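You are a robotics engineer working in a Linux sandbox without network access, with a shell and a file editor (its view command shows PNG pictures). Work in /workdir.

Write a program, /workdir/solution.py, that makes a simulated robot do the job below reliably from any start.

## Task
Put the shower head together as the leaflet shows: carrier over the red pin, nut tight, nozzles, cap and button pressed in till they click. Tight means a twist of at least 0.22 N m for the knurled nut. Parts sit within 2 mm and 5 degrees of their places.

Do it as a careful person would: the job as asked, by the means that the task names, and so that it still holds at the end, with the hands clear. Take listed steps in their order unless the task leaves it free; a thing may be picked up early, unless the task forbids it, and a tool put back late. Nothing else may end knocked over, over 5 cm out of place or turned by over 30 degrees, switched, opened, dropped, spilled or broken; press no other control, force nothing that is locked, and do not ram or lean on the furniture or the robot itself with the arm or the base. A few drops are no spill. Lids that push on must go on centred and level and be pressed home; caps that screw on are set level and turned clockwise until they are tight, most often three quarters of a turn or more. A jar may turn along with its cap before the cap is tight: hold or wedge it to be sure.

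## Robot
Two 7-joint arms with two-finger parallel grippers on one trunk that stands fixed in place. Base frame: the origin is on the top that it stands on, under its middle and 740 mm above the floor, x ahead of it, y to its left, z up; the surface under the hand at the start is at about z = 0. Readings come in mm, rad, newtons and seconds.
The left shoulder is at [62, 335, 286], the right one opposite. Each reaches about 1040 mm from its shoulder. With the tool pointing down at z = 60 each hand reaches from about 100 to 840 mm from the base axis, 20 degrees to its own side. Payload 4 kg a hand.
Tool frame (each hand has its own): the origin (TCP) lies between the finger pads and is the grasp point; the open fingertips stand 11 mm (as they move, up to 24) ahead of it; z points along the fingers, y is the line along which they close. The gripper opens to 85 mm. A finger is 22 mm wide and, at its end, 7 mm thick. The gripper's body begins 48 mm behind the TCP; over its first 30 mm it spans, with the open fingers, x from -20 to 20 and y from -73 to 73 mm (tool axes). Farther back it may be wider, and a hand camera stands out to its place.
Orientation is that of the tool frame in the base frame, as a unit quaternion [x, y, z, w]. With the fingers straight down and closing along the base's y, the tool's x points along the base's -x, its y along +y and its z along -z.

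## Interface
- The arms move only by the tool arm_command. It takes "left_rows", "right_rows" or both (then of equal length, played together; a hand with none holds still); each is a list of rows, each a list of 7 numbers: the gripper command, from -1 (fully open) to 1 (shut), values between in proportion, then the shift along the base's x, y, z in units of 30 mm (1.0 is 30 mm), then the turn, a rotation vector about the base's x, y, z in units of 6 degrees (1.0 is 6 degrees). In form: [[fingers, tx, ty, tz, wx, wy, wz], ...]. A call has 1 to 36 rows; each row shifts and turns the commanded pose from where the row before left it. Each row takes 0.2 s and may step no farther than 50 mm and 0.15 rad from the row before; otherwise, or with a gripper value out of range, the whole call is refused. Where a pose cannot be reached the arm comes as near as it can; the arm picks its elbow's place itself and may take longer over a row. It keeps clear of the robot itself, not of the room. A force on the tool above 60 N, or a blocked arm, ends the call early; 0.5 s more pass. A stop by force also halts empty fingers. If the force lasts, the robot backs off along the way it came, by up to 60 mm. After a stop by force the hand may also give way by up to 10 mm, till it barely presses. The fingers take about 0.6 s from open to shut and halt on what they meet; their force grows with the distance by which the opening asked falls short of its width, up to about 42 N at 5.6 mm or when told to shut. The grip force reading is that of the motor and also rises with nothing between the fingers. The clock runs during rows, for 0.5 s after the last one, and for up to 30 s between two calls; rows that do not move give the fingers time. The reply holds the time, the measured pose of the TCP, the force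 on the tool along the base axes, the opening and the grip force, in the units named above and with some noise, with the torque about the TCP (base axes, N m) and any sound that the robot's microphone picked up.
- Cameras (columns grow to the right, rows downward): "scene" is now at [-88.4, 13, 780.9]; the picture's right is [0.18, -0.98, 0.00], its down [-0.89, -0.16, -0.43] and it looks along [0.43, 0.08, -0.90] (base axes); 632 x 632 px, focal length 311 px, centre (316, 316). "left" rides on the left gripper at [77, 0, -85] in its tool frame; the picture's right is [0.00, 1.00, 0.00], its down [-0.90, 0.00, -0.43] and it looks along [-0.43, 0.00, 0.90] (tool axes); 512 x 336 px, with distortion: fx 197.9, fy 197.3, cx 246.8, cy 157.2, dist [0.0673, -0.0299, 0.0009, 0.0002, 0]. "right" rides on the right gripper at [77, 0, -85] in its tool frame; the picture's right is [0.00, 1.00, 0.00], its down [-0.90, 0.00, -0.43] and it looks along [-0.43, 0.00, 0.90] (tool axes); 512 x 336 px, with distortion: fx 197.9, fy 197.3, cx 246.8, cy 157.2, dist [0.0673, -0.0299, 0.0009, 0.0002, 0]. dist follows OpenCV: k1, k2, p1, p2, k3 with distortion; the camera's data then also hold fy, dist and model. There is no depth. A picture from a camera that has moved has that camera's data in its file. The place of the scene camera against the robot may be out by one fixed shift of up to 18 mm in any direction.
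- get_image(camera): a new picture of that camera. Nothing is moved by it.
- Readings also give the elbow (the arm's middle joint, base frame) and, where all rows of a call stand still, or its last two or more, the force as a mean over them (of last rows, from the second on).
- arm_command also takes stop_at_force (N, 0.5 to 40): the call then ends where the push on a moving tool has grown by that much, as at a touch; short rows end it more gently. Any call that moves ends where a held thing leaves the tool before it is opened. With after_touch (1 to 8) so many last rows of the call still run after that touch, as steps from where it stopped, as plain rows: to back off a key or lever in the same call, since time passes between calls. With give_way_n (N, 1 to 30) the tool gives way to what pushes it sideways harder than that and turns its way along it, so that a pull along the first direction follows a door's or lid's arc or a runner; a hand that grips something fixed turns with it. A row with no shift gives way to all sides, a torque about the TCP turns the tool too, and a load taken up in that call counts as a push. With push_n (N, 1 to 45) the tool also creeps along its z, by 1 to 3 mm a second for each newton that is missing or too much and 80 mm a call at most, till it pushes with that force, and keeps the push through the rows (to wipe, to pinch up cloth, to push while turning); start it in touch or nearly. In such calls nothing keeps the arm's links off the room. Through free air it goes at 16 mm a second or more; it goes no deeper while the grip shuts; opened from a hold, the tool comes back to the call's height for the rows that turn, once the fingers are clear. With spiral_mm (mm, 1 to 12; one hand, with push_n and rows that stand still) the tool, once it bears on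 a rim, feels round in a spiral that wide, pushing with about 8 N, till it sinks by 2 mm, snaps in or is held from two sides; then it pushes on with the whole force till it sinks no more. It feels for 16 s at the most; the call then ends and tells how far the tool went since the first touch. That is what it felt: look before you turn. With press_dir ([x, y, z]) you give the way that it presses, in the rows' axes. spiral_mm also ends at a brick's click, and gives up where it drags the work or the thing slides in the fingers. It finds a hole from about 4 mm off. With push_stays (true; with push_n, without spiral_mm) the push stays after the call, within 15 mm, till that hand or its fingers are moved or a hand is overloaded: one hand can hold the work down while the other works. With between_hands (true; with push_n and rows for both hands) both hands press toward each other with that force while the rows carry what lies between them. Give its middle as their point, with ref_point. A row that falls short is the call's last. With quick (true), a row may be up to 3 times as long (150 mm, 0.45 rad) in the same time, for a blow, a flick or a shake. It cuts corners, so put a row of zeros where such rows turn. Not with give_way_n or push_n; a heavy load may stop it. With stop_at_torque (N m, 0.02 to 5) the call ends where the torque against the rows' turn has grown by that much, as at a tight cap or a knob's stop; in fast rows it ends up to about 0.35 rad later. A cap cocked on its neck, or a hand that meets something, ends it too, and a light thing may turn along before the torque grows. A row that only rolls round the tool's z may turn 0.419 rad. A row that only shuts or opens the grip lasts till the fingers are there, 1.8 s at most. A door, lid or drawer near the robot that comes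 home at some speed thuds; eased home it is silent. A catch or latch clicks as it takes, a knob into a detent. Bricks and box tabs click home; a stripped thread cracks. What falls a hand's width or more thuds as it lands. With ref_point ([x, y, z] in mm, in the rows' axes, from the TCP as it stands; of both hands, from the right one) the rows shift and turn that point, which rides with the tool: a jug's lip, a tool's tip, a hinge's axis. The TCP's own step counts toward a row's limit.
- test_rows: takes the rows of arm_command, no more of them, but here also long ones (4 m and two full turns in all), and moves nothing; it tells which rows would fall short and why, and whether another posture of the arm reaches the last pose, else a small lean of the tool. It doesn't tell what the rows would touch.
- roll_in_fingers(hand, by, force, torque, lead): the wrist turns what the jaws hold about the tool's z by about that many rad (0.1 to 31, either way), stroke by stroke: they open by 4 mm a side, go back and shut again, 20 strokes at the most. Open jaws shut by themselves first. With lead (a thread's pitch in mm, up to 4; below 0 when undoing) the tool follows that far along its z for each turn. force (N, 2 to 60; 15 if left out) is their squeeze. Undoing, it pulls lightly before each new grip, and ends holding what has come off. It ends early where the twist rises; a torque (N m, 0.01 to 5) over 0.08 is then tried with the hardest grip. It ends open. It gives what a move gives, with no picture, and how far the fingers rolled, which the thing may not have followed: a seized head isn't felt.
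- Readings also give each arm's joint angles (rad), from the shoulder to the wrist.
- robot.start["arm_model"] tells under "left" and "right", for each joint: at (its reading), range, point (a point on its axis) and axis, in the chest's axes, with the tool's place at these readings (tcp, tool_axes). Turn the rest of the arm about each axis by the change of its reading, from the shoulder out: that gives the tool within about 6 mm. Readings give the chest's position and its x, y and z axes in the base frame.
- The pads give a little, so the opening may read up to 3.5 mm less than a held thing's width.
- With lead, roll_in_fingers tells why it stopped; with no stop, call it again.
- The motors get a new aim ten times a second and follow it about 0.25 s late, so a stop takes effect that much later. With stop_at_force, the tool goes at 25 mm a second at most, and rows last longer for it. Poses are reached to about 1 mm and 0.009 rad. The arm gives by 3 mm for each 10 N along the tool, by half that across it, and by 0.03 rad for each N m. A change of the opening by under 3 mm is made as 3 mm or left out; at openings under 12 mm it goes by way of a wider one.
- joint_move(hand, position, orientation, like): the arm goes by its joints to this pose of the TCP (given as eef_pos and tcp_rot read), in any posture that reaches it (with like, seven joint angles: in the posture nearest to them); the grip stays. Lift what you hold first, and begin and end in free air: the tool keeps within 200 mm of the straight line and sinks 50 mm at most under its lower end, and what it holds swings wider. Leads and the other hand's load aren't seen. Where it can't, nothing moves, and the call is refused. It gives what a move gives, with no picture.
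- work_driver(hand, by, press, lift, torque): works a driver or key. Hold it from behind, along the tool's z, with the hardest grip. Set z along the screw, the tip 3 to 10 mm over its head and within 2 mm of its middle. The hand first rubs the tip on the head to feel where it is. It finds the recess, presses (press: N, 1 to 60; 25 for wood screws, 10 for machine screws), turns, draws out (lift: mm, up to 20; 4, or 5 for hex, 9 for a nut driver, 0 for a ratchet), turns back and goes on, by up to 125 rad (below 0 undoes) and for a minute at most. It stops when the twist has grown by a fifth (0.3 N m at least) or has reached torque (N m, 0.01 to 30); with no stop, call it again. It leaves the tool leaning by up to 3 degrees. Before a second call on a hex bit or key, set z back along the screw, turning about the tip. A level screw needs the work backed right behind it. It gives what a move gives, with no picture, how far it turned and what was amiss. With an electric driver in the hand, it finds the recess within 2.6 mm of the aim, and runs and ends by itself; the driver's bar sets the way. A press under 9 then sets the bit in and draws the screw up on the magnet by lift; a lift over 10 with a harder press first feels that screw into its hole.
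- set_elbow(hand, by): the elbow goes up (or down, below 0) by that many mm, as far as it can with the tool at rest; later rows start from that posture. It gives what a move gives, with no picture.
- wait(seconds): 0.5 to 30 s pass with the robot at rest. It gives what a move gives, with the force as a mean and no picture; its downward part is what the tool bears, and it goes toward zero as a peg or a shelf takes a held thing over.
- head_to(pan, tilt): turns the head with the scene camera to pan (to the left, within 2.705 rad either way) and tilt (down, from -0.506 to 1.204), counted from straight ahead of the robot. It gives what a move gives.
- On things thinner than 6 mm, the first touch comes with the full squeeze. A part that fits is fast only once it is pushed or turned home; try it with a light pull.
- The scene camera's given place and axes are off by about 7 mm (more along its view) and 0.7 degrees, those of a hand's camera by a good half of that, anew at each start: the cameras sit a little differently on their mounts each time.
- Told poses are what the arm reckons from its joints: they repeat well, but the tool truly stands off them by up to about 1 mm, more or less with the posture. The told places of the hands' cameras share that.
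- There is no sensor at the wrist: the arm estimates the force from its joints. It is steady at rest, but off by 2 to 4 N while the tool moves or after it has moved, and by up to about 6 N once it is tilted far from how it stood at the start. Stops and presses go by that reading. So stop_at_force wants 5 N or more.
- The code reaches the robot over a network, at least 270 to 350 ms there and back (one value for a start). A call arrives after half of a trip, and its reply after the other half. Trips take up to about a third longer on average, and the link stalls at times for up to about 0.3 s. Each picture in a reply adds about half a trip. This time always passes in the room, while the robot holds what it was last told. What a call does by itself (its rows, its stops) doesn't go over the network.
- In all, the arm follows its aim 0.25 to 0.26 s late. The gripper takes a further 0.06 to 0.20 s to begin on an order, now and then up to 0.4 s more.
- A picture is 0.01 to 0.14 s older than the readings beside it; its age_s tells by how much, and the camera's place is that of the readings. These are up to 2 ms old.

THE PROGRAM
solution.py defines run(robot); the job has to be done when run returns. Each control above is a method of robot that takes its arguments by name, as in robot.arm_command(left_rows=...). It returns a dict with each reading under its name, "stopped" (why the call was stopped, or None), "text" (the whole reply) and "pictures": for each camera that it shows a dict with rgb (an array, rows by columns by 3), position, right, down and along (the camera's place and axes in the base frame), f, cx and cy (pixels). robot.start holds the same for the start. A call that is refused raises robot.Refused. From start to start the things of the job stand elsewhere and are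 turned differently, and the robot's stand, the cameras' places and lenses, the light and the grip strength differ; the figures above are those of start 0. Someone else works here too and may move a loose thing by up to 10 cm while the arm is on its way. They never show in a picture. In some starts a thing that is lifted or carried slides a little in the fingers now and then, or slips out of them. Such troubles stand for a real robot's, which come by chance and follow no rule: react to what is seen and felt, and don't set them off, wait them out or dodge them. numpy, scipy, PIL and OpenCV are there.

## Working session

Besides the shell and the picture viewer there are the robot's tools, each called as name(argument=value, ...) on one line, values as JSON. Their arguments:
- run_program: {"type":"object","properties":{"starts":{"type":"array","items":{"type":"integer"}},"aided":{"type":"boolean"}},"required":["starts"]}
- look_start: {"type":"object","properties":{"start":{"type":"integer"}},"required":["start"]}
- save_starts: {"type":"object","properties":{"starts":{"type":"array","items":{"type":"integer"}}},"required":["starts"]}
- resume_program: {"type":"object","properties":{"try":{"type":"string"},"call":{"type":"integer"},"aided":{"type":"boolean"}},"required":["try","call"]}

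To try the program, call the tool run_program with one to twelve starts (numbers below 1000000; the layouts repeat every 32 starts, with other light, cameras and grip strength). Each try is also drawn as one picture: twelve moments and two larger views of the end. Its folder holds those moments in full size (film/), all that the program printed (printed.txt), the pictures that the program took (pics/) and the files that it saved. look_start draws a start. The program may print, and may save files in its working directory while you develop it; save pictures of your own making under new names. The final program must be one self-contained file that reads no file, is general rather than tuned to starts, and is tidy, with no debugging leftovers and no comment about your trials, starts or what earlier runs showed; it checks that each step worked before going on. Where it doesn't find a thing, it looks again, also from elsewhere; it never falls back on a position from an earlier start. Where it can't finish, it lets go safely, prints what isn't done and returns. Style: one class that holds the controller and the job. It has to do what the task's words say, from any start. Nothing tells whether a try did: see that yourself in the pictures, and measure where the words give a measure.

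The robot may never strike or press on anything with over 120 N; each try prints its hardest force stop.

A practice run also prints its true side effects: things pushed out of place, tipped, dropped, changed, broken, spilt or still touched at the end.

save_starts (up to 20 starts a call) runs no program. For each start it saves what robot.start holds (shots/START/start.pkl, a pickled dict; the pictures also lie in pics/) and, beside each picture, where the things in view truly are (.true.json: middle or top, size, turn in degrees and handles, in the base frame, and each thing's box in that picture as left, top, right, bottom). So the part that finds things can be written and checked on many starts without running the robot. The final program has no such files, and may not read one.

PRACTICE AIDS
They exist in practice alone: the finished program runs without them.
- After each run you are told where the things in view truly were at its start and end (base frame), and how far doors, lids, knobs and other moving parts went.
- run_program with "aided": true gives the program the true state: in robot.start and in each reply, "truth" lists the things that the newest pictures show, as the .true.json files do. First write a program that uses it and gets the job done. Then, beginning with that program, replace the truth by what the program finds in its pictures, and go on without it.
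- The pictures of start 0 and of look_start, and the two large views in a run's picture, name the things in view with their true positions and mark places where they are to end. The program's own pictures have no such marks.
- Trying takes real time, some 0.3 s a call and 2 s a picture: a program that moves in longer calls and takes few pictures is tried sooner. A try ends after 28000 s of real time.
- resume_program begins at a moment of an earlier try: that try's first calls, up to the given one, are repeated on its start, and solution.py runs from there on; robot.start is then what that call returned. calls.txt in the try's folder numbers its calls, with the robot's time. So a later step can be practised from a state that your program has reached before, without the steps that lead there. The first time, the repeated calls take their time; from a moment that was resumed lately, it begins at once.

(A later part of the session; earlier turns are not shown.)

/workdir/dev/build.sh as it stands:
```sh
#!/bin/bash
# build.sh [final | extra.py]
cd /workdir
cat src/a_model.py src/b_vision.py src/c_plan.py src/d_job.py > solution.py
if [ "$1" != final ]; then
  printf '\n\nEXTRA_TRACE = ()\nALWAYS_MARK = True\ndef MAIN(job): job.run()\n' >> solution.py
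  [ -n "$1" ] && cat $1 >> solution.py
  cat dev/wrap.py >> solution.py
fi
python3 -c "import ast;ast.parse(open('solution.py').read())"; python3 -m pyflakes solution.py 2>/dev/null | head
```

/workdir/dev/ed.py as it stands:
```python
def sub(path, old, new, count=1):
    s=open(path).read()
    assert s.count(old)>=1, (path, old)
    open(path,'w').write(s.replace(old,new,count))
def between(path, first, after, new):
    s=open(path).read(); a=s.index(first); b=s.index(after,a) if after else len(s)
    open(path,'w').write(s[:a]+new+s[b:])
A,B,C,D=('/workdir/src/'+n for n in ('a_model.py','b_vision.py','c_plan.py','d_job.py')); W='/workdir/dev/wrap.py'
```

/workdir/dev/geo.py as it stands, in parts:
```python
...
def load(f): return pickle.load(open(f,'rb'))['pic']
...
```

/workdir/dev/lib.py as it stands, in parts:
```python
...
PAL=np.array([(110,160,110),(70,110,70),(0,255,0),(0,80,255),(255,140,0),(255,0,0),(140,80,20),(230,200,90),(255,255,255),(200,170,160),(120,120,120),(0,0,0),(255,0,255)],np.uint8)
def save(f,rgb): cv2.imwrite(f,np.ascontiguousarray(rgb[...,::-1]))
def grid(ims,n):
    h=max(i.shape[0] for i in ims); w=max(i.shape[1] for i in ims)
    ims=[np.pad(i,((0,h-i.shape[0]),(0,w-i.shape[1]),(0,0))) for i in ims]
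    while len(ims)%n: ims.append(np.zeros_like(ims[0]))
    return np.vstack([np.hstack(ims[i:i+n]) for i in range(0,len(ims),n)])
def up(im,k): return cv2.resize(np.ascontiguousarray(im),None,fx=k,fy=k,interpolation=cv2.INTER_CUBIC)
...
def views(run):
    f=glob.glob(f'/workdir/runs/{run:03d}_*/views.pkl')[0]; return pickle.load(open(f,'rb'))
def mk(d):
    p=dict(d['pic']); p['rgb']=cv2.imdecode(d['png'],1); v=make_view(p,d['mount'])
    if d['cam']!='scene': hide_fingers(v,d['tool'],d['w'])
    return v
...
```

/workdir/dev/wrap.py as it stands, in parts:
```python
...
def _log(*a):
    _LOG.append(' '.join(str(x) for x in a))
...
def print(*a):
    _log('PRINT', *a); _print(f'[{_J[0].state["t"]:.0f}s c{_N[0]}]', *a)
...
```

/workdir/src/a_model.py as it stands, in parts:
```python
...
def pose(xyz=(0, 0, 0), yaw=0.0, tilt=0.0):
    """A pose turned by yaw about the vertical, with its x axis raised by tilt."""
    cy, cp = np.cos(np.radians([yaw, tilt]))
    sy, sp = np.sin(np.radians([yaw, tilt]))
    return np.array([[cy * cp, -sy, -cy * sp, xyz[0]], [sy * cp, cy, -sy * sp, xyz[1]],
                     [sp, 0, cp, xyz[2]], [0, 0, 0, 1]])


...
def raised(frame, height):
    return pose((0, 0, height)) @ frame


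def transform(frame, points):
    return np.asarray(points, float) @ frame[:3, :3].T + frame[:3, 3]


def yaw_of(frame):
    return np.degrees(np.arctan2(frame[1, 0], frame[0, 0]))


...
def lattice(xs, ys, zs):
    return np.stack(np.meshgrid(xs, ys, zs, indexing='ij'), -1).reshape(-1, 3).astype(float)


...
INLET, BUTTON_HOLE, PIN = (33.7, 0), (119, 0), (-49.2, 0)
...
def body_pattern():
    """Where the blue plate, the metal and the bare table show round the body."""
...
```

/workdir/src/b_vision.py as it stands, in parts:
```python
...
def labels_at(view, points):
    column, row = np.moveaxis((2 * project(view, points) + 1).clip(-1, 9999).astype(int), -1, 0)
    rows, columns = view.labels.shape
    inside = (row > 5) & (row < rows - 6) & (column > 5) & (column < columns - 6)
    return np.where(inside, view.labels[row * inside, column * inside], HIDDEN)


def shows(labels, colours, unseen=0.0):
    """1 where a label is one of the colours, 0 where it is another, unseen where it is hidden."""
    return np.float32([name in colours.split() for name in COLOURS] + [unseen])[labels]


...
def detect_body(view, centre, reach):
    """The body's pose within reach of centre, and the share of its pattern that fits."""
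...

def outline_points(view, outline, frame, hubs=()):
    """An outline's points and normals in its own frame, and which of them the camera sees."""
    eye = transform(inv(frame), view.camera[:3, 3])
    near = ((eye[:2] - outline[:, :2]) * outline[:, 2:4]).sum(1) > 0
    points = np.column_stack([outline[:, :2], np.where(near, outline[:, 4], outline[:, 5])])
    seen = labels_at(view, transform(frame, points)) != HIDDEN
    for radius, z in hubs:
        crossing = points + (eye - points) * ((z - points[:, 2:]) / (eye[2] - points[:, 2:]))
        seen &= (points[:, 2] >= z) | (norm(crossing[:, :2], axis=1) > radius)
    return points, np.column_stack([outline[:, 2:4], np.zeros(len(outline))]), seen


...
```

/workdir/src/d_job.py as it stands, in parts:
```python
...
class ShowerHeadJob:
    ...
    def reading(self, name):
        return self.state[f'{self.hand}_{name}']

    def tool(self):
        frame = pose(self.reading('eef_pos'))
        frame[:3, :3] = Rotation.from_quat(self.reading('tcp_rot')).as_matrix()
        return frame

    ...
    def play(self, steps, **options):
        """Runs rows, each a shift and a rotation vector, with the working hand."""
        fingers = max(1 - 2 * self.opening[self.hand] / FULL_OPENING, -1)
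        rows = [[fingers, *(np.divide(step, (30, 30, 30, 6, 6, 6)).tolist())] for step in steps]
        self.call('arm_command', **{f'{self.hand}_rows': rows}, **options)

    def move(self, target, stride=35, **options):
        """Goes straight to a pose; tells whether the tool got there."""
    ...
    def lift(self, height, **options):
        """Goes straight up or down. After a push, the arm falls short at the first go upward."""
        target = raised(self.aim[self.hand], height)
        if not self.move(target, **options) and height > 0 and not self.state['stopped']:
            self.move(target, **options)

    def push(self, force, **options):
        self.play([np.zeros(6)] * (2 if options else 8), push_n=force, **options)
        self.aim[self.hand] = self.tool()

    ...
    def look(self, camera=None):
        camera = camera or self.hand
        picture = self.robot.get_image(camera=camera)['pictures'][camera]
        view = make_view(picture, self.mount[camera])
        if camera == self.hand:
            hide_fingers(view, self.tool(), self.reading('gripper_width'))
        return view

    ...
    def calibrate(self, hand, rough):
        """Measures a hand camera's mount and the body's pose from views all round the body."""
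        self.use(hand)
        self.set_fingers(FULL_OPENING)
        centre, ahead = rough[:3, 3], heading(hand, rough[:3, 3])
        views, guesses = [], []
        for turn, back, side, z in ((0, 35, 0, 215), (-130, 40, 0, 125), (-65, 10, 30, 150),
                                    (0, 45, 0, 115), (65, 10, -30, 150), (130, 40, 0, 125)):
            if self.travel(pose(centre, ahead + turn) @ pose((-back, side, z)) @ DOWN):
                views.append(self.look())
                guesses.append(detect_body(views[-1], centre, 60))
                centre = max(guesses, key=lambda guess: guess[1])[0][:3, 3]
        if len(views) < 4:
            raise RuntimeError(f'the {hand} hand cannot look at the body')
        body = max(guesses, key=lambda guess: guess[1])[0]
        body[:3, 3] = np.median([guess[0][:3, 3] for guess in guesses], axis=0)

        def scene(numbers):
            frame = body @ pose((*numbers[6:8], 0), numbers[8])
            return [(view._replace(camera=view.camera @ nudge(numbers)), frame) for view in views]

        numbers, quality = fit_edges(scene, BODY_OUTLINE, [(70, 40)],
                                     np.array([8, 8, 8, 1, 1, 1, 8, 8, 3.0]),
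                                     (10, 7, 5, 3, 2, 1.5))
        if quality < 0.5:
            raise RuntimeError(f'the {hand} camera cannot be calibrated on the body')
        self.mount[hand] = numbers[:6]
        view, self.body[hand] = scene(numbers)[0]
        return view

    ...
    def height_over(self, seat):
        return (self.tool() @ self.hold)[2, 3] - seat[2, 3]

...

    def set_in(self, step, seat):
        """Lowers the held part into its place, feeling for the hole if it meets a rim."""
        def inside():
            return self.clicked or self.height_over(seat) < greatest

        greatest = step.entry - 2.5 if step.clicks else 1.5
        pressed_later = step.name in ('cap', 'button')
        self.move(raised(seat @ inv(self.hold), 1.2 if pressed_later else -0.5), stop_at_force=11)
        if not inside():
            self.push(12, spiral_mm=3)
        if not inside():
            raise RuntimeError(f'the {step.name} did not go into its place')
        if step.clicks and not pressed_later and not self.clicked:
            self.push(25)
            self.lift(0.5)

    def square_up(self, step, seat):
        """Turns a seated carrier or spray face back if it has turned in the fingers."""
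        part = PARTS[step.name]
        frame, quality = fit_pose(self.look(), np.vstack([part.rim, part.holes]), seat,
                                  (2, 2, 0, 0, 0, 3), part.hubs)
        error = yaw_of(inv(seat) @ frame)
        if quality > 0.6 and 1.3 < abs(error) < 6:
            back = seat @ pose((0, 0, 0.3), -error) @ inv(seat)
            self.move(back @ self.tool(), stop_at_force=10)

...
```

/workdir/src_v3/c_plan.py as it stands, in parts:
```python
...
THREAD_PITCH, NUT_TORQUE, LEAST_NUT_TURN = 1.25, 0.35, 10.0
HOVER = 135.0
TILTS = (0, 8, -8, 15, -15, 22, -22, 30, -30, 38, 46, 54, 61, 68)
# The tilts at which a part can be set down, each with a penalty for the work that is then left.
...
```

```bash
cd /workdir && grep -v -E "joint|look" runs/036_start43/log.txt | sed -n 1,75p | cut -c1-210
```

```text
  c1 1s l arm_c  [ 425.   175.4  380.1 -180.     0.2] F [-1  0 -2] w 85.1    err [-0.1  0.1  0.1]
  c2 2s r arm_c  [ 424.5 -179.2  380.1  180.     0.3] F [ 1  1 -1] w 85.1    err [-0.1 -0.4  0.1]
park
park
calibrate right
    fit [-3.08 -1.31  7.11 -0.18  0.15 -0.56  0.63  0.23  0.07] q0.97
calibrate left
park
  c18 56s r arm_c  [ 355.8  104.8  150.3 -172.2    0.1] F [1 1 0] w 85.1    err [ 0.4 -0.3  0.3]
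    fit [-2.35 -0.66  0.54 -0.27  0.09  0.01 -2.36  0.39  0.05] q0.95
    seen ring(449,270) carr(151,140) spra(467,478) limi(135,-181) jet (227,-28) cap(249,-159) filt(275,-80) jet (300,-26) rain(313,-343) rain(381,-263) cap(408,-45) jet (462,57) rain(534,1) known 13
    seen carr(160,142) jet (228,-24) cap(247,-152) filt(272,-77) jet (299,-23) nut(407,-40) butt(414,52) jet (460,58) rain(529,3) known 14
    seen ring(449,266) carr(159,142) jet (228,-24) jet (299,-23) known 14
do_step filter
pick filter
  c32 101s l arm_c  [311.3  58.1 125.1  87.7   0.3] F [ 0  1 -1] w 34.8   
    seen limi(139,-171) jet (228,-23) filt(274,-73) jet (300,-21) nut(406,-42) butt(414,53) known 14
    fit [ 0.14 -0.62  0.    0.    0.    0.  ] q0.96
  c35 111s l arm_c  [273.9 -73.3 134.8 -60.    0.3] F [-2  2  0] w 34.8    err [ 0.2  0.2 -0.2]
  c36 112s l arm_c  [273.6 -73.7  58.5 -60.    0.3] F [-2  1 -1] w 34.8    err [-0.1 -0.2  0.1]
PRINT filter: the filter has moved
recover
  c38 114s l arm_c  [273.4 -73.1  83.5 -60.    0.1] F [ 1  1 -1] w 34.8    err [-0.3  0.4  0.1]
  c39 116s l arm_c  [273.6 -73.6 135.2 -60.    0.1] F [-1  0 -1] w 34.8    err [-0.1 -0.1  0.2]
pick filter
    seen limi(140,-171) jet (229,-23) jet (300,-21) nut(406,-42) butt(414,53) known 13
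PRINT filter: the filter is not where it was seen
recover
pick filter
park
    seen ring(449,270) carr(151,140) spra(467,478) limi(135,-182) jet (227,-28) cap(249,-159) jet (300,-26) rain(313,-343) filt(343,-144) rain(381,-263) cap(408,-45) jet (464,58) rain(535,1) known 14
    seen limi(140,-171) cap(247,-151) filt(338,-134) nut(407,-41) butt(414,54) known 14
    fit [ 0.69 -0.7   0.    0.    0.    0.  ] q0.72
  c46 129s l arm_c  [ 338.4 -133.8  135.1  -59.7    0.4] F [-1  0 -1] w 34.8    err [-0.2  0.6  0.1]
  c47 131s l arm_c  [ 338.6 -134.    57.9  -59.8    0.4] F [-1  0 -2] w 34.8    err [ 0.   0.4 -0.5]
    fit [-0.21 -0.18  0.    0.    0.    0.  ] q0.92
    mark filter 0.266 
  c49 133s l arm_c {'stop_at_force': 14} [ 338.6 -134.2   36.3  -59.8    0.4] F [ 0  0 -1] w 34.8    err [ 0.   0.2 -0.1]
  c50 135s l arm_c  [ 338.7 -134.3   36.7  -59.8    0.2] F [ 0  0 -1] w 22.0   
  c51 136s l arm_c  [ 338.6 -134.3   62.   -59.8    0.4] F [-1  0 -1] w 22.0    err [0.  0.1 0.6]
  c52 138s l arm_c  [ 338.8 -134.3  135.1  -59.8    0.2] F [-1  0 -1] w 22.0    err [0.2 0.1 0.1]
insert filter
  c54 142s l arm_c  [281.  100.3  71.4   0.    0.1] F [-1  0 -1] w 22.0    err [-0.1  0.2  0.2]
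  c55 143s l arm_c  [281.1 100.7  65.3   0.    0.3] F [-1  0 -1] w 22.0    err [0.  0.6 0.1]
  c56 144s l arm_c {'stop_at_force': 11} [281.3  99.9  63.    0.    0.2] F [0 0 0] w 22.0  STOP stopped in row 1 (left hand): the force on the tool changed by as much as was as  err [ 0.2 -0.2 10.8]
    height_over 10.30
  c57 162s l arm_c {'push_n': 12, 'spiral_mm': 3} [282.2  96.4  62.9   0.2   0.6] F [2 0 6] w 22.0   ['the left tool went since the first touch: [0.8, -3.4, 0.1]']
    height_over 10.20
PRINT filter: the filter did not go into its place
recover
  c58 163s l arm_c  [281.2  98.2  85.2   0.1   0.3] F [ 0  1 -1] w 22.0    err [-1.   1.8 -2.7]
  c59 164s l arm_c  [281.3  95.5  87.2   0.1   0.9] F [-1  1 -1] w 22.0    err [-0.9 -0.9 -0.7]
  c60 166s l arm_c  [281.1  96.  134.7   0.2   0.9] F [ 0  0 -2] w 22.0    err [-0.7 -0.7 -0.3]
put_down
  c63 173s l arm_c  [ 345.5 -110.    61.7    2.9    0.1] F [-1  1 -1] w 22.0    err [ 0.5 -0.2  0. ]
  c64 174s l arm_c  [ 344.9 -109.5   44.6    2.9    0.2] F [ 0  0 -2] w 22.0    err [-0.1  0.3 -0.1]
  c65 175s l arm_c {'stop_at_force': 10} [ 345.1 -109.7   37.     2.9    0.2] F [-1  0  0] w 22.0    err [0.1 0.1 0.6]
  c66 177s l arm_c  [ 345.3 -109.7   36.1    2.9    0.2] F [-1  0 -1] w 35.6   
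  c67 178s l arm_c  [ 345.1 -110.1   61.7    2.9    0.1] F [-1  1 -1] w 35.6    err [ 0.1 -0.3  0.3]
  c68 180s l arm_c  [ 344.4 -110.   135.5    2.9    0.1] F [ 0  1 -2] w 35.6    err [-0.6 -0.2  0.5]
pick filter
inspect filter
  c69 181s l arm_c  [ 344.4 -110.1  134.9    2.9    0.2] F [ 0  1 -2] w 85.1   
    lie #0 [1.02, 1.02, 0.84] [ 345 -107   10] tilt 0 
  c79 204s l arm_c  [ 284.3 -126.9   86.6   18.1   39.8] F [-1  1 -1] w 85.1    err [-0.   0.1 -0. ]
  c81 206s l arm_c  [ 284.4 -127.   111.6   18.3   39.6] F [-2  0 -1] w 85.1    err [ 0.1  0.  -0. ]
  c82 207s l arm_c  [ 265.2 -133.3  135.3   18.1   39.7] F [-2  0 -1] w 85.1    err [-0.5 -0.2  0.3]
    arc 0.12
  c85 223s l arm_c  [ 388.2  -59.2   86.4 -131.8   40.2] F [ 0  1 -1] w 85.1    err [-0.1 -0.1 -0.2]
  c87 225s l arm_c  [ 388.4  -58.7  111.8 -131.8   40.1] F [ 0 -1 -1] w 85.1    err [0.1 0.4 0.2]
  c88 226s l arm_c  [ 401.8  -44.5  136.  -131.8   40.2] F [ 0 -1 -1] w 85.1    err [0.4 0.  1. ]
    lie #1 [1.02, 1.02, 0.83] [ 345 -107   10] tilt 0 
  c89 231s l arm_c  [ 401.2  -44.7  135.3 -131.9   40.1] F [ 0  0 -1] w 35.6   
    seen limi(140,-171) cap(248,-151) jet (299,-21) filt(345,-106) nut(407,-41) butt(414,53) jet (460,58) rain(527,4) known 14
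    fit [-0.06 -0.06  0.    0.    0.    0.  ] q1.00
```

```bash
cd /workdir && cat > /tmp/t.py <<'E'
exec(open('dev/lib.py').read())
V=pickle.load(open('runs/036_start43/views.pkl','rb'))
ims=[]
for i in range(0,13):
    v=mk(V[i])
    b,f=detect_body(v,(500,0),500) if i==0 else detect_body(v,np.array([315,100,0]),60)
    pat=body_pattern()
    per=[[round(float(shows(labels_at(v,transform(b@pose(yaw=y),p)),c,0.4).mean()),2) for p,c,w in pat][3] for y in (0,90,180,270)]
    print(i,V[i]['cam'],b[:2,3],round(yaw_of(b)),round(float(f),2),per, None if V[i]['body'] is None else round(yaw_of(V[i]['body'])))
    if i in (1,7,8):
        ims+= [(v.rgb*255).astype(np.uint8), cv2.resize(PAL[v.labels],None,fx=.5,fy=.5,interpolation=cv2.INTER_NEAREST)]
save('v/a.png',grid(ims,2))
E
python3 /tmp/t.py
```

```text
0 scene [329.49  98.95] 1 0.88 [1.0, 0.0, 0.73, 0.0] None
1 right [315.86  99.52] 0 0.87 [0.95, 0.31, 0.68, 0.0] None
2 right [309.76 100.86] -1 0.75 [0.95, 0.0, 0.77, 0.4] None
3 right [313.43  96.49] 179 0.78 [0.68, 0.0, 0.51, 0.0] None
4 right [314.08 100.08] 178 0.69 [0.73, 0.18, 0.59, 0.4] None
5 right [316.24 100.67] -1 0.77 [0.65, 0.27, 0.6, 0.36] None
6 right [314.71 104.86] -1 0.83 [1.0, 0.0, 0.4, 0.02] None
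7 left [312.24  98.32] -180 0.89 [0.82, 0.22, 0.59, 0.02] None
8 left [316.24 104.29] 1 0.88 [1.0, 0.0, 0.4, 0.02] None
9 left [310.33 101.56] 0 0.86 [1.0, 0.02, 0.77, 0.33] None
10 left [313.76 101.05] -179 0.7 [0.51, 0.38, 0.4, 0.22] None
11 left [313.76  97.24] -179 0.8 [0.66, 0.0, 0.51, 0.04] None
12 left [315.48  98.76] 0 0.85 [1.0, 0.4, 0.55, 0.0] None
```

View /workdir/v/a.png

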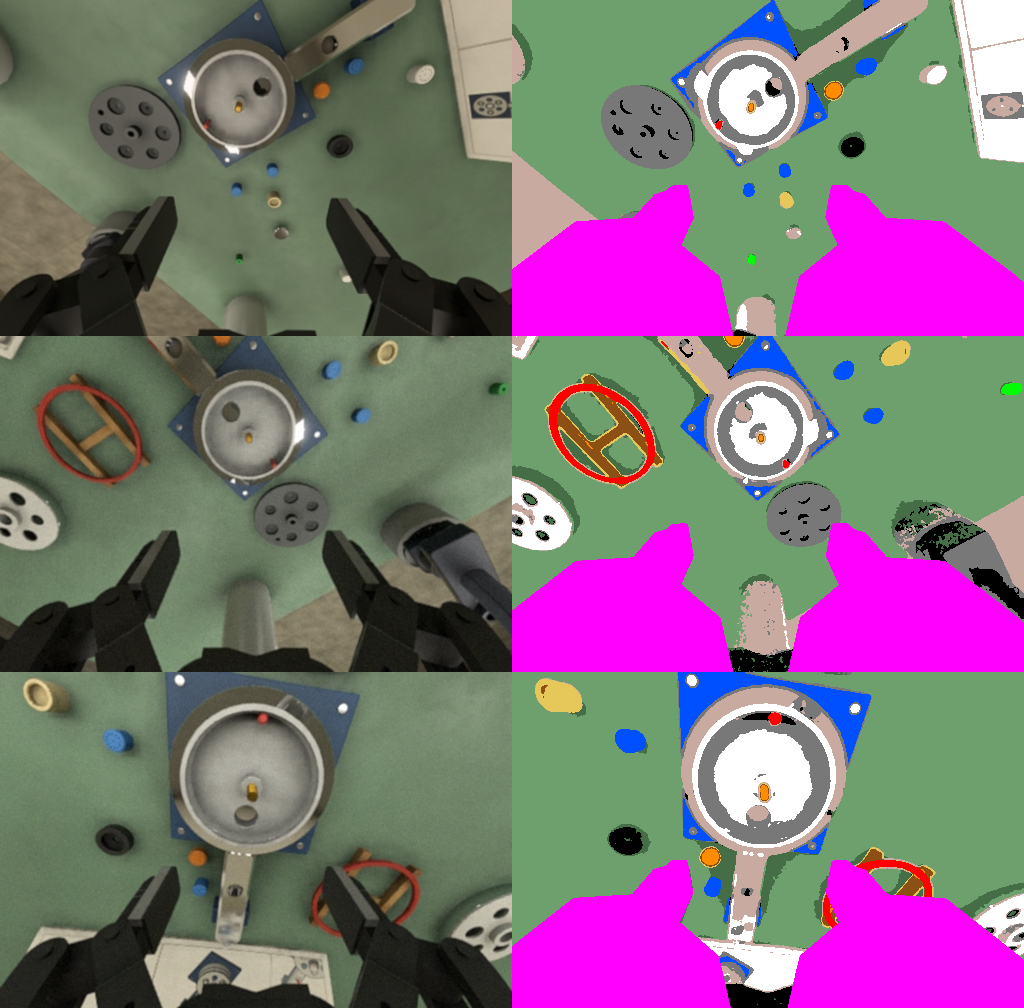

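```bash
cd /workdir && cat > /tmp/e.py <<'E'
exec(open('dev/ed.py').read())
sub(B,'''def outline_points(''','''def turn_to_pin(views, body):
    """Of the four turns that fit the body's square plate, the one with the red pin in its place."""
    spots = lattice(PIN[0] + np.arange(-10, 11, 2), np.arange(-10, 11, 2), 53)

    def red(frame):
        return sum(shows(labels_at(view, transform(frame, spots)), 'red').sum() for view in views)

    return max((body @ pose(yaw=yaw) for yaw in range(0, 360, 90)), key=red)


def outline_points(''')
sub(D,"""        body[:3, 3] = np.median([guess[0][:3, 3] for guess in guesses], axis=0)
""","""        body[:3, 3] = np.median([guess[0][:3, 3] for guess in guesses], axis=0)
        body = turn_to_pin(views, body)
""")
E
python3 /tmp/e.py; cat > /tmp/t.py <<'E'
exec(open('dev/lib.py').read())
for f in sorted(glob.glob('runs/03[16]_*/views.pkl')+glob.glob('runs/026_*/views.pkl')):
    V=pickle.load(open(f,'rb')); out=[]
    for h in ('right','left'):
        vs=[mk(d) for d in V[:14] if d['cam']==h and 'calibrate' in d['stack']]
        b=[d['body'] for d in V if d['body'] is not None][0]
        spots = lattice(PIN[0] + np.arange(-10, 11, 2), np.arange(-10, 11, 2), 53)
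        out.append([int(sum(shows(labels_at(v, transform(b@pose(yaw=y), spots)), 'red').sum() for v in vs)) for y in (0,90,180,270)])
    print(f[5:17],b[:2,3].round(),round(yaw_of(b)),out)
E
python3 /tmp/t.py; grep -B22 -A1 "did not go into" runs/036_start39/log.txt | grep -v look | cut -c1-190
```

```text
026_start1/v [599.  36.] -90 [[92, 0, 0, 0], [104, 0, 0, 0]]
026_start12/ [500. -36.] 90 [[123, 0, 0, 0], [107, 0, 0, 0]]
026_start15/ [600.  36.] -90 [[101, 0, 0, 0], [108, 0, 0, 0]]
026_start37/ [601.  35.] -90 [[107, 0, 0, 0], [101, 0, 0, 0]]
026_start5/v [600.  35.] -90 [[117, 0, 0, 0], [88, 0, 0, 0]]
026_start7/v [315.   0.] 0 [[103, 0, 0, 0], [91, 0, 0, 0]]
031_start10/ [266. 100.] 0 [[102, 0, 0, 0], [115, 0, 0, 0]]
031_start13/ [315.  50.] 0 [[92, 0, 0, 0], [119, 0, 0, 0]]
031_start14/ [314. 150.] 0 [[80, 0, 0, 0], [121, 0, 0, 0]]
031_start3/v [314.  50.] 0 [[120, 0, 0, 0], [101, 0, 0, 0]]
031_start4/v [315.   0.] 0 [[122, 0, 0, 0], [110, 0, 0, 0]]
031_start6/v [315. 100.] 0 [[122, 0, 0, 0], [120, 0, 0, 0]]
031_start8/v [600.  35.] -90 [[84, 0, 0, 0], [114, 0, 0, 0]]
031_start9/v [315.  50.] 0 [[105, 0, 0, 0], [101, 0, 0, 0]]
036_start32/ [315.  50.] 0 [[110, 0, 0, 0], [83, 0, 0, 0]]
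036_start33/ [600.  34.] -90 [[103, 0, 0, 0], [120, 0, 0, 0]]
036_start34/ [315.  -0.] 0 [[111, 0, 0, 0], [40, 0, 0, 0]]
036_start39/ [315.  -1.] 0 [[123, 0, 0, 0], [81, 0, 0, 0]]
036_start43/ [315. 100.] -180 [[0, 0, 123, 0], [0, 0, 121, 0]]
036_start47/ [600.  35.] -90 [[89, 0, 0, 0], [108, 0, 0, 0]]
  c109 247s r arm_c  [313.2  -0.  134.7 -45.    0.1] F [-1  0 -2] w 34.9   
  c110 249s r joint  [ 284.8 -113.   135.3  -45.     0.1] F [-1  1  0] w 34.9 q [ 0.8  0.3  0.   2.2 -0.   0.7 -1.5]  
    seen rain(265,-146) rain(327,-153) jet (434,-62) known 10
    fit [ 0.54 -0.7   0.    0.    0.    0.  ] q0.88
  c112 251s r arm_c  [ 327.8 -153.6  135.2  -45.     0.3] F [-1  1  1] w 34.9    err [ 0.4 -0.2  0.2]
  c113 252s r arm_c  [ 327.3 -153.6   54.5  -45.     0.2] F [-1 -1  2] w 34.9    err [-0.1 -0.2  0.1]
    fit [ 0.37 -0.43  0.    0.    0.    0.  ] q0.68
    mark rain nozzle 0.173 
  c115 255s r arm_c {'stop_at_force': 14} [ 327.2 -153.1   32.6  -45.     0.1] F [-1  0  3] w 34.9    err [-0.2  0.3  0.2]
  c116 256s r arm_c  [ 327.2 -153.1   32.6  -45.     0.1] F [-1  0  3] w 21.6   
  c117 258s r arm_c  [ 327.1 -153.2   57.6  -45.     0. ] F [-1 -1 -1] w 21.6    err [-0.3  0.2  0.2]
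  c118 259s r arm_c  [ 327.4 -153.7  135.6  -45.     0. ] F [ 0  0 -1] w 21.6    err [-0.  -0.3  0.6]
insert rain nozzle
  c119 268s r joint  [348.6  19.2 134.7 119.9   0.3] F [ 0 -1  1] w 21.6 q [ 0.9  0.5 -0.   1.7  0.   0.9  1.2]  
  c120 269s r arm_c  [348.1  18.8  95.8 119.9   0.1] F [0 0 1] w 21.6    err [-0.4  0.  -0.6]
  c121 270s r arm_c  [348.5  19.1  90.4 119.9   0.1] F [0 0 1] w 21.6    err [-0.   0.3  0. ]
  c122 271s r arm_c {'stop_at_force': 11} [349.3  18.9  85.8 119.9   0.1] F [0 0 3] w 21.6  STOP stopped in row 1 (right hand): the force on the tool changed by as much as was a  err [0.8 0.
    height_over 4.20
  c123 280s r arm_c {'push_n': 12, 'spiral_mm': 3} [351.8  20.2  86.  120.3   0.9] F [-2 -2  2] w 21.6  STOP stopped in row 2 (right hand): it sank and bears again, or is held from two side 
    height_over 4.41
PRINT rain nozzle: the rain nozzle did not go into its place
recover
--
  c150 334s r joint  [297.3  97.3 174.5  99.2  17.7] F [-1  0  1] w 35.2 q [ 0.8  0.6 -0.1  1.6 -0.3  1.   1.1]  
  c151 339s r joint  [253.6  97.3 134.9  60.    0.1] F [1 0 0] w 35.2 q [ 1.2  0.6  0.   1.7 -0.   0.9 -0.1]  
    seen jet (211,24) rain(283,149) known 10
    fit [-0.04 -0.27  0.    0.    0.    0.  ] q0.88
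  c153 341s r arm_c  [283.4 149.5 134.4  59.9   0.1] F [-1  0  0] w 35.2    err [-0.1 -0.1 -0.6]
  c154 342s r arm_c  [283.6 150.1  54.7  60.    0.1] F [-1 -1  1] w 35.2    err [0.1 0.5 0.3]
    fit [-0.26 -0.03  0.    0.    0.    0.  ] q0.64
    mark rain nozzle 0.143 
  c156 345s r arm_c {'stop_at_force': 14} [283.1 149.4  32.6  60.    0.1] F [ 0 -1  2] w 35.2    err [-0.4 -0.2  0.2]
  c157 346s r arm_c  [283.2 149.8  33.   60.    0.1] F [ 0 -1  3] w 21.6   
  c158 348s r arm_c  [283.3 149.6  57.8  60.    0.1] F [-1  0 -1] w 21.6    err [-0.2  0.   0.4]
  c159 349s r arm_c  [283.3 149.2 135.2  60.    0.1] F [0 0 0] w 21.6    err [-0.2 -0.4  0.2]
insert rain nozzle
  c160 354s r joint  [348.3  19.3 134.7 120.1   0.1] F [-1  1  0] w 21.6 q [ 0.9  0.5 -0.   1.7  0.   0.9  1.2]  
  c161 355s r arm_c  [347.6  19.1  96.5 120.    0.1] F [-1 -1  0] w 21.6    err [-0.7 -0.1 -0.3]
  c162 356s r arm_c  [348.8  18.7  90.5 120.    0.1] F [-1  0  2] w 21.6    err [ 0.5 -0.5 -0.3]
  c163 358s r arm_c {'stop_at_force': 11} [348.8  18.8  90.5 120.    0.1] F [0 0 1] w 21.6  STOP stopped in row 1 (right hand): the force on the tool changed by as much as was a  err [ 0.5 -
    height_over 8.50
  c164 370s r arm_c {'push_n': 12, 'spiral_mm': 3} [351.6  20.3  85.7 120.5   0.7] F [-1  0  3] w 21.6  STOP stopped in row 2 (right hand): it sank and bears again, or is held from two side 
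    height_over 3.70
PRINT rain nozzle: the rain nozzle did not go into its place
recover
```

```bash
cd /workdir && grep -E "^(insert|check_seat|square|measure_hold|PRINT)|fit |stop_at_force': 11|push_n|height_over" runs/036_start39/log.txt | grep -v -E "fit .* 0\.  +0\.  +0\.  +0\. *\]" | sed -n 1,62p | cut -c1-330 | sed 's/stopped in row . (.* hand): the force on the tool changed by as much as was a/FORCE/'
```

```text
    fit [-0.08 -2.62  2.74 -0.52  0.18 -0.13  3.2   0.04  1.03] q0.98
    fit [-3.89  4.08 -3.13 -0.11 -0.49  0.16  3.37  3.34  0.69] q0.98
insert filter
  c45 136s l arm_c {'stop_at_force': 11} [349.1  -1.   52.3  -0.5   0. ] F [2 0 2] w 21.9    err [0.5 0.1 0.1]
    height_over -0.40
    height_over -0.40
check_seat filter
insert limiter
  c62 166s l arm_c {'stop_at_force': 11} [348.8  -0.9  63.1  -0.3   0.2] F [0 0 3] w 14.5    err [0.  0.2 0.6]
    height_over 0.10
    height_over 0.10
check_seat limiter
insert ring
measure_hold
    fit [-0.61  0.48 -0.39 -0.17  4.51 -1.57] q0.57
check_seat ring
    fit [-0.48  0.17  0.52 -0.84 -0.55  0.09] q0.87
    fit [0.59 0.2  0.   0.   0.   0.29] q0.86
insert carrier
measure_hold
    fit [ 1.31  0.93 -0.25  0.21 -0.11  0.05] q0.88
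  c103 240s r arm_c {'stop_at_force': 11} [314.2   0.4  81.6 -45.    0.1] F [-1  0  2] w 19.2    err [0.5 0.2 0.6]
    height_over 0.10
    height_over 0.10
    fit [-0.76 -0.31  0.    0.    0.    0.07] q0.81
check_seat carrier
    fit [-0.83 -0.14 -0.3   0.66 -0.   -0.21] q0.94
    fit [-0.72 -0.27  0.    0.    0.   -0.15] q0.97
insert rain nozzle
  c122 271s r arm_c {'stop_at_force': 11} [349.3  18.9  85.8 119.9   0.1] F [0 0 3] w 21.6  STOP FORCE  err [0.8 0.1 4.7]
    height_over 4.20
  c123 280s r arm_c {'push_n': 12, 'spiral_mm': 3} [351.8  20.2  86.  120.3   0.9] F [-2 -2  2] w 21.6  STOP stopped in row 2 (right hand): it sank and bears again, or is held from two side ['the right tool went since the first touch: [2.8, 1.3, 0.2]']
    height_over 4.41
PRINT rain nozzle: the rain nozzle did not go into its place
insert rain nozzle
  c163 358s r arm_c {'stop_at_force': 11} [348.8  18.8  90.5 120.    0.1] F [0 0 1] w 21.6  STOP FORCE  err [ 0.5 -0.4  9. ]
    height_over 8.50
  c164 370s r arm_c {'push_n': 12, 'spiral_mm': 3} [351.6  20.3  85.7 120.5   0.7] F [-1  0  3] w 21.6  STOP stopped in row 2 (right hand): it sank and bears again, or is held from two side ['the right tool went since the first touch: [3.0, 1.3, -4.7]']
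    height_over 3.70
PRINT rain nozzle: the rain nozzle did not go into its place
insert rain nozzle
  c204 448s r arm_c {'stop_at_force': 11} [348.5  19.3  87.7 119.9   0.1] F [0 0 2] w 21.6  STOP FORCE  err [0.2 0.1 6.6]
    height_over 6.10
  c205 454s r arm_c {'push_n': 12, 'spiral_mm': 3} [351.   19.3  82.9 120.    0.2] F [0 0 2] w 21.6  STOP stopped in row 2 (right hand): it sank and bears again, or is held from two side ['the right tool went since the first touch: [2.5, 0.0, -4.7]']
    height_over 1.30
  c206 456s r arm_c {'push_n': 25} [351.3  19.4  81.6 120.1   0.1] F [-5 -6 24] w 21.6   ['heard: snap']
insert rain nozzle
  c232 500s r arm_c {'stop_at_force': 11} [279.4  19.5  83.   60.    0.2] F [0 1 2] w 21.9  STOP FORCE  err [0.4 0.3 1.8]
    height_over 1.30
    height_over 1.30
  c233 502s r arm_c {'push_n': 25} [279.5  19.5  81.6  60.    0.1] F [-2 -5 23] w 21.9   ['heard: snap']
insert rain nozzle
  c259 546s r arm_c {'stop_at_force': 11} [313.8 -40.8  82.6  -0.1   0.1] F [0 0 3] w 21.6    err [ 0.  -0.   1.7]
    height_over 1.20
    height_over 1.20
  c260 548s r arm_c {'push_n': 25} [314.  -40.4  81.4  -0.1   0.1] F [-3 -4 25] w 21.6   ['heard: snap']
insert jet nozzle
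  c279 584s r arm_c {'stop_at_force': 11} [313.8  40.2  83.1   0.    0.1] F [-1  0  3] w 18.0  STOP FORCE  err [0.  1.  1.8]
    height_over 1.30
    height_over 1.30
  c280 587s r arm_c {'push_n': 25} [314.   39.8  81.9  -0.    0.3] F [-4 -4 24] w 18.0   ['heard: snap']
insert jet nozzle
```

```bash
cd /workdir && cat > dev/x_look.py <<'E'
def MAIN(j):
    j.hand = 'right'; j.opening['right'] = 0; j.aim['right'] = j.tool()
    j.look()
    for i in range(9):
        j.play([np.array([0, 0, -1, 0, 0, 0])] + [np.zeros(6)] * 3)
        _log('   torque', j.reading('wrist_torque'))
        if i in (3, 8): j.look()
E
dev/build.sh dev/x_look.py; sed -n 119,123p runs/036_start39/calls.txt
```

```text
119 267.6 s joint_move
120 268.8 s arm_command
121 269.9 s arm_command
122 271.3 s arm_command
123 279.9 s arm_command
```

resume_program(try="036_start39", call=121, aided=true)

```text
start 39: the program ran to its end; ended at 287 s after 12 calls; force stops 0; side effects: hs jet2 is still touched; picture: runs/037_start39/film.png
truly, at the start (base frame, mm): water filter middle [529.0, -88.0, 10.0], turned 100.0 degrees; flow limiter middle [446.0, 74.0, 7.0], turned 151.0 degrees; sealing ring middle [462.0, 171.0, 15.0], turned -90.0 degrees; nozzle carrier middle [140.0, 143.0, 11.0], turned 35.0 degrees; spray face middle [380.0, 346.0, 14.0], turned 23.0 degrees; rain nozzle middle [327.0, -312.0, 9.0], turned 177.0 degrees; jet nozzle middle [212.0, 26.0, 9.0], turned -123.0 degrees; rain nozzle middle [328.0, -153.0, 9.0], turned 166.0 degrees; jet nozzle middle [435.0, -62.0, 9.0], turned 5.0 degrees; rain nozzle middle [268.0, -146.0, 9.0], turned 94.0 degrees; jet nozzle middle [238.0, -395.0, 9.0], turned -167.0 degrees; knurled nut middle [89.0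, -221.0, 6.0], turned -82.0 degrees; trim cap middle [472.0, -138.0, 7.0], turned 15.0 degrees; mode button middle [387.0, -391.0, 8.0], turned 43.0 degrees; ring rest middle [462.0, 171.0, 6.0], turned -90.0 degrees; leaflet middle [693.0, -58.0, 133.0], turned -90.0 degrees
truly, at the end (base frame, mm): water filter middle [348.0, 0.0, 26.0], turned -125.0 degrees; flow limiter middle [348.0, 0.0, 38.0], turned -134.0 degrees; sealing ring middle [315.0, 0.0, 43.0], turned -45.0 degrees; nozzle carrier middle [314.0, 0.0, 57.0], turned -90.0 degrees; spray face middle [380.0, 346.0, 14.0], turned 23.0 degrees; rain nozzle middle [327.0, -312.0, 9.0], turned 177.0 degrees; jet nozzle middle [212.0, 26.0, 9.0], turned -123.0 degrees; rain nozzle middle [348.0, 20.0, 59.0], turned -27.0 degrees; jet nozzle middle [435.0, -62.0, 9.0], turned 5.0 degrees; rain nozzle middle [268.0, -146.0, 9.0], turned 94.0 degrees; jet nozzle middle [238.0, -395.0, 9.0], turned -167.0 degrees; knurled nut middle [89.0, -221.0, 6.0], turned -82.0 degrees; trim cap middle [472.0, -138.0, 7.0], turned 15.0 degrees; mode button middle [387.0, -391.0, 8.0], turned 43.0 degrees; ring rest middle [460.0, 171.0, 6.0], turned -90.0 degrees; leaflet middle [693.0, -58.0, 133.0], turned -90.0 degrees
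sim 286s calls 12 pics 3 cpu 1s
```

```bash
cd /workdir && cut -c1-150 runs/037_start39/log.txt; cat > /tmp/t.py <<'E'
exec(open('dev/lib.py').read())
V=pickle.load(open('runs/037_start39/views.pkl','rb'))
ims=[up(cv2.imdecode(d['png'],1)[90:300,130:380],2) for d in V]
save('v/a.png',grid(ims,3))
print([t for t in V[0]['truth'] if 'rain' in t['name']])
E
python3 /tmp/t.py
```

```text
  c1 look right #0
  c2 272s r arm_c  [348.7  19.   89.4 119.8   0.1] F [0 0 1] w 21.6   
   torque [-0.09, -0.09, 0.09]
  c3 274s r arm_c  [349.   19.1  88.8 119.8   0.1] F [1 1 2] w 21.6   
   torque [-0.18, -0.07, 0.1]
  c4 276s r arm_c  [349.   18.8  88.8 119.9   0.3] F [2 2 3] w 21.6   
   torque [-0.05, -0.02, 0.13]
  c5 277s r arm_c  [349.1  19.   87.  119.9   0.3] F [2 1 3] w 21.6   
   torque [-0.09, -0.03, 0.16]
  c6 look right #1
  c7 280s r arm_c  [349.1  19.1  85.8 119.9   0.3] F [2 0 3] w 21.6   
   torque [0.1, 0.07, 0.06]
  c8 281s r arm_c  [349.1  19.1  85.8 119.9   0.3] F [2 0 4] w 21.6   
   torque [0.11, 0.07, 0.06]
  c9 283s r arm_c  [349.1  19.2  85.7 119.9   0.3] F [2 0 7] w 21.6   
   torque [0.07, 0.11, 0.07]
  c10 284s r arm_c  [349.1  19.2  85.7 119.9   0.3] F [ 1 -1  8] w 21.6   
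   torque [0.09, 0.12, 0.07]
  c11 286s r arm_c  [349.1  19.4  85.7 119.9   0.3] F [ 1 -2 11] w 21.6   
   torque [0.07, 0.11, 0.07]
  c12 look right #2
[{'name': 'rain nozzle', 'centre': [327.0, -312.0, 9.0], 'size': [22.0, 22.0, 17.0], 'yaw': 177.0, 'tilt': 0, 'foot_top_z': [0.0, 17.0]}, {'name': 'rain nozzle', 'centre': [348.0, 20.0, 63.0], 'size': [22.0, 22.0, 17.0], 'yaw': -27.0, 'tilt': 0, 'foot_top_z': [55.0, 72.0]}, {'name': 'rain nozzle', 'centre': [268.0, -146.0, 9.0], 'size': [22.0, 22.0, 17.0], 'yaw': 94.0, 'tilt': 0, 'foot_top_z': [0.0, 17.0]}]
```

View /workdir/v/a.png

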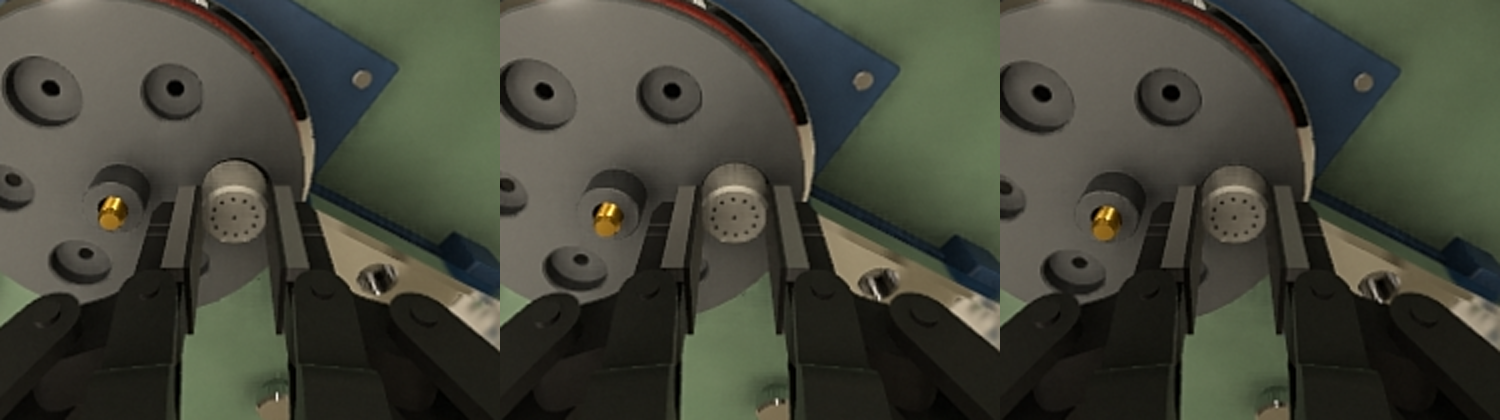

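```bash
cd /workdir && cat > /tmp/e.py <<'E'
exec(open('dev/ed.py').read())
between(D,'    def set_in(self, step, seat):','    def square_up(','''    def set_in(self, step, seat):
        """Lowers the held part into its place, feeling for the hole if it meets a rim."""
        def inside(leeway=0.0):
            greatest = step.entry - 2.5 if step.clicks else 1.5
            return self.clicked or self.height_over(seat) < greatest + leeway

        pressed_later = step.name in ('cap', 'button')
        self.move(raised(seat @ inv(self.hold), 1.2 if pressed_later else -0.5), stop_at_force=11)
        if not inside():
            self.push(12, spiral_mm=3)
            in_a_hole = 'it sank' in (self.state['stopped'] or '')
            if not inside(SLIDE if in_a_hole else 0):
                raise RuntimeError(f'the {step.name} did not go into its place')
        if step.clicks and not pressed_later and not self.clicked:
            self.push(25)
            self.lift(0.5)

''')
sub(C,"HOVER = 135.0\n","""# The height of the TCP in travel, and how far a part may have slid down in the fingers unseen.
HOVER, SLIDE = 135.0, 3.5
""")
E
python3 /tmp/e.py; sed -n '/def set_in/,/def press/p' src/d_job.py | head -24; grep -h "spiral_mm" runs/0[23]*/log.txt | sed 's/.*STOP//; s/\[.the.*//; s/.*w [0-9.]* //' | sort | uniq -c;  grep -B32 -A2 "limiter does not lie" runs/036_start47/log.txt | cut -c1-190; grep -B18 -A2 "ring does not lie" runs/036_start34/log.txt | cut -c1-190
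```

```text
    def set_in(self, step, seat):
        """Lowers the held part into its place, feeling for the hole if it meets a rim."""
        def inside(leeway=0.0):
            greatest = step.entry - 2.5 if step.clicks else 1.5
            return self.clicked or self.height_over(seat) < greatest + leeway

        pressed_later = step.name in ('cap', 'button')
        self.move(raised(seat @ inv(self.hold), 1.2 if pressed_later else -0.5), stop_at_force=11)
        if not inside():
            self.push(12, spiral_mm=3)
            in_a_hole = 'it sank' in (self.state['stopped'] or '')
            if not inside(SLIDE if in_a_hole else 0):
                raise RuntimeError(f'the {step.name} did not go into its place')
        if step.clicks and not pressed_later and not self.clicked:
            self.push(25)
            self.lift(0.5)

    def square_up(self, step, seat):
        """Turns a seated carrier or spray face back if it has turned in the fingers."""
        part = PARTS[step.name]
        frame, quality = fit_pose(self.look(), np.vstack([part.rim, part.holes]), seat,
                                  (2, 2, 0, 0, 0, 3), part.hubs)
        error = yaw_of(inv(seat) @ frame)
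        if quality > 0.6 and 1.3 < abs(error) < 6:
     12   
     14 (left hand): it sank and bears again, or is held from two sides 
     12 (right hand): it sank and bears again, or is held from two side 
  c46 128s l arm_c  [600.    2.1  51.3 -90.    0.1] F [-2 -1  1] w 28.8   
  c47 129s l arm_c  [599.7   2.1  77.3 -90.    0.2] F [-1 -2 -1] w 28.8    err [-0.3  0.1  0.2]
  c48 131s l arm_c  [600.2   1.8 134.5 -90.    0.1] F [ 0 -1  1] w 28.8    err [ 0.2 -0.2 -0.5]
check_seat filter
  c49 look left #15
    fit [-0.15  0.03  0.    0.    0.    0.  ] q0.84
do_step limiter
pick limiter
  c50 132s l arm_c  [600.1   1.7 135.2 -90.    0.1] F [ 0 -2 -1] w 28.8   
  c51 136s l joint  [392.4 220.  135.1 -90.    0.2] F [ 1 -2  1] w 28.8 q [ 0.3  0.3 -0.   2.1  0.   0.7  1.2]  
  c52 look left #16
    seen jet (295,184) rain(314,137) limi(392,160) rain(586,153) known 12
    fit [0.04 0.74 0.   0.   0.   0.  ] q0.60
  c53 138s l arm_c  [391.9 160.1 134.7 -90.    0.2] F [-1  0 -1] w 28.8    err [-0.2 -0.6 -0.3]
  c54 140s l arm_c  [391.5 160.8  54.1 -90.    0.1] F [ 1 -2  0] w 28.8    err [-0.6  0.1 -0.1]
  c55 142s l arm_c {'stop_at_force': 14} [392.1 160.4  31.9 -90.    0.1] F [-2  1  3] w 28.8    err [ 0.  -0.3 -0.3]
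  c56 144s l arm_c  [392.  160.4  31.8 -90.    0.1] F [-2  1  3] w 14.4   
  c57 145s l arm_c  [392.1 160.6  57.2 -90.    0.2] F [-1 -2  1] w 14.4    err [ 0.  -0.1  0. ]
  c58 146s l arm_c  [392.  160.9 135.1 -90.    0.2] F [-1 -2  0] w 14.4    err [-0.1  0.2  0.1]
insert limiter
  c59 150s l joint  [599.5   0.9 134.5 -90.    0.1] F [-1 -1  1] w 14.4 q [ 0.5  0.9 -0.   1.   0.   1.3  1. ]  
  c60 151s l arm_c  [600.5   1.1  76.9 -90.    0.2] F [-3  0  1] w 14.4    err [ 0.5 -0.2  0.1]
  c61 152s l arm_c  [600.1   0.8  70.7 -90.2   0.1] F [0 0 0] w 14.4    err [ 0.1 -0.5 -0.1]
  c62 154s l arm_c {'stop_at_force': 11} [599.9   1.6  62.8 -90.    0. ] F [-1  0  5] w 14.4    err [-0.1  0.3  0.5]
    height_over -0.00
    height_over -0.00
  c63 155s l arm_c  [599.8   1.6  62.7 -90.    0.1] F [-1 -1  4] w 20.9   
  c64 157s l arm_c  [599.9   1.2  87.4 -90.2   0.2] F [-1 -2 -1] w 20.9    err [-0.1 -0.1  0.1]
  c65 158s l arm_c  [600.2   2.  135.1 -90.    0.2] F [-3 -1  0] w 20.9    err [0.2 0.7 0.1]
check_seat limiter
  c66 look left #17
    fit [ 0.61 -0.48  0.    0.    0.    0.  ] q0.90
PRINT limiter: the limiter does not lie in its place
recover
pick limiter
  c69 look left #18
    seen carr(229,323) ring(455,209) spra(457,377) jet (432,83) known 12
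    fit [0.17 0.21 0.   0.   0.   0.  ] q0.92
  c70 158s l joint  [393.4 269.  134.7 -89.8   0.2] F [-1 -1  0] w 18.0 q [ 0.2  0.3 -0.   2.1  0.   0.7  1.4]  
  c71 look left #19
    seen spra(458,377) ring(456,211) carr(228,323) known 12
    fit [-0.81 -1.01  0.    0.    0.    0.  ] q0.79
  c72 160s l arm_c  [392.9 209.4 134.3 -89.9   0.2] F [-1  0 -1] w 18.0    err [-0.6 -0.3 -0.7]
  c73 162s l arm_c  [393.3 209.6  59.8 -89.8   0.2] F [ 1 -2 -1] w 18.0    err [-0.2 -0.1 -0. ]
  c74 163s l arm_c {'stop_at_force': 14} [393.1 209.8  37.8 -89.8   0.2] F [0 1 0] w 18.0    err [-0.4  0.1 -0. ]
  c75 165s l arm_c  [393.  209.8  37.7 -89.8   0.2] F [0 1 0] w 6.5   
  c76 166s l arm_c  [393.7 209.8  62.7 -89.8   0.2] F [1 0 0] w 6.5    err [ 0.2  0.1 -0.1]
  c77 167s l arm_c  [393.4 210.2 135.9 -89.8   0.2] F [-1  0 -1] w 6.5    err [-0.1  0.5  0.9]
insert ring
  c78 173s l joint  [271.9 -43.9 134.8 -44.9   0.1] F [ 0  0 -1] w 6.5 q [ 1.1  0.5  0.   1.8 -0.   0.8 -0.3]  
measure_hold
  c79 look left #20
    fit [-0.3   0.69 -0.67  0.09  3.31 -1.99] q0.45
PRINT ring: the ring does not lie well in the fingers
recover
put_down
```

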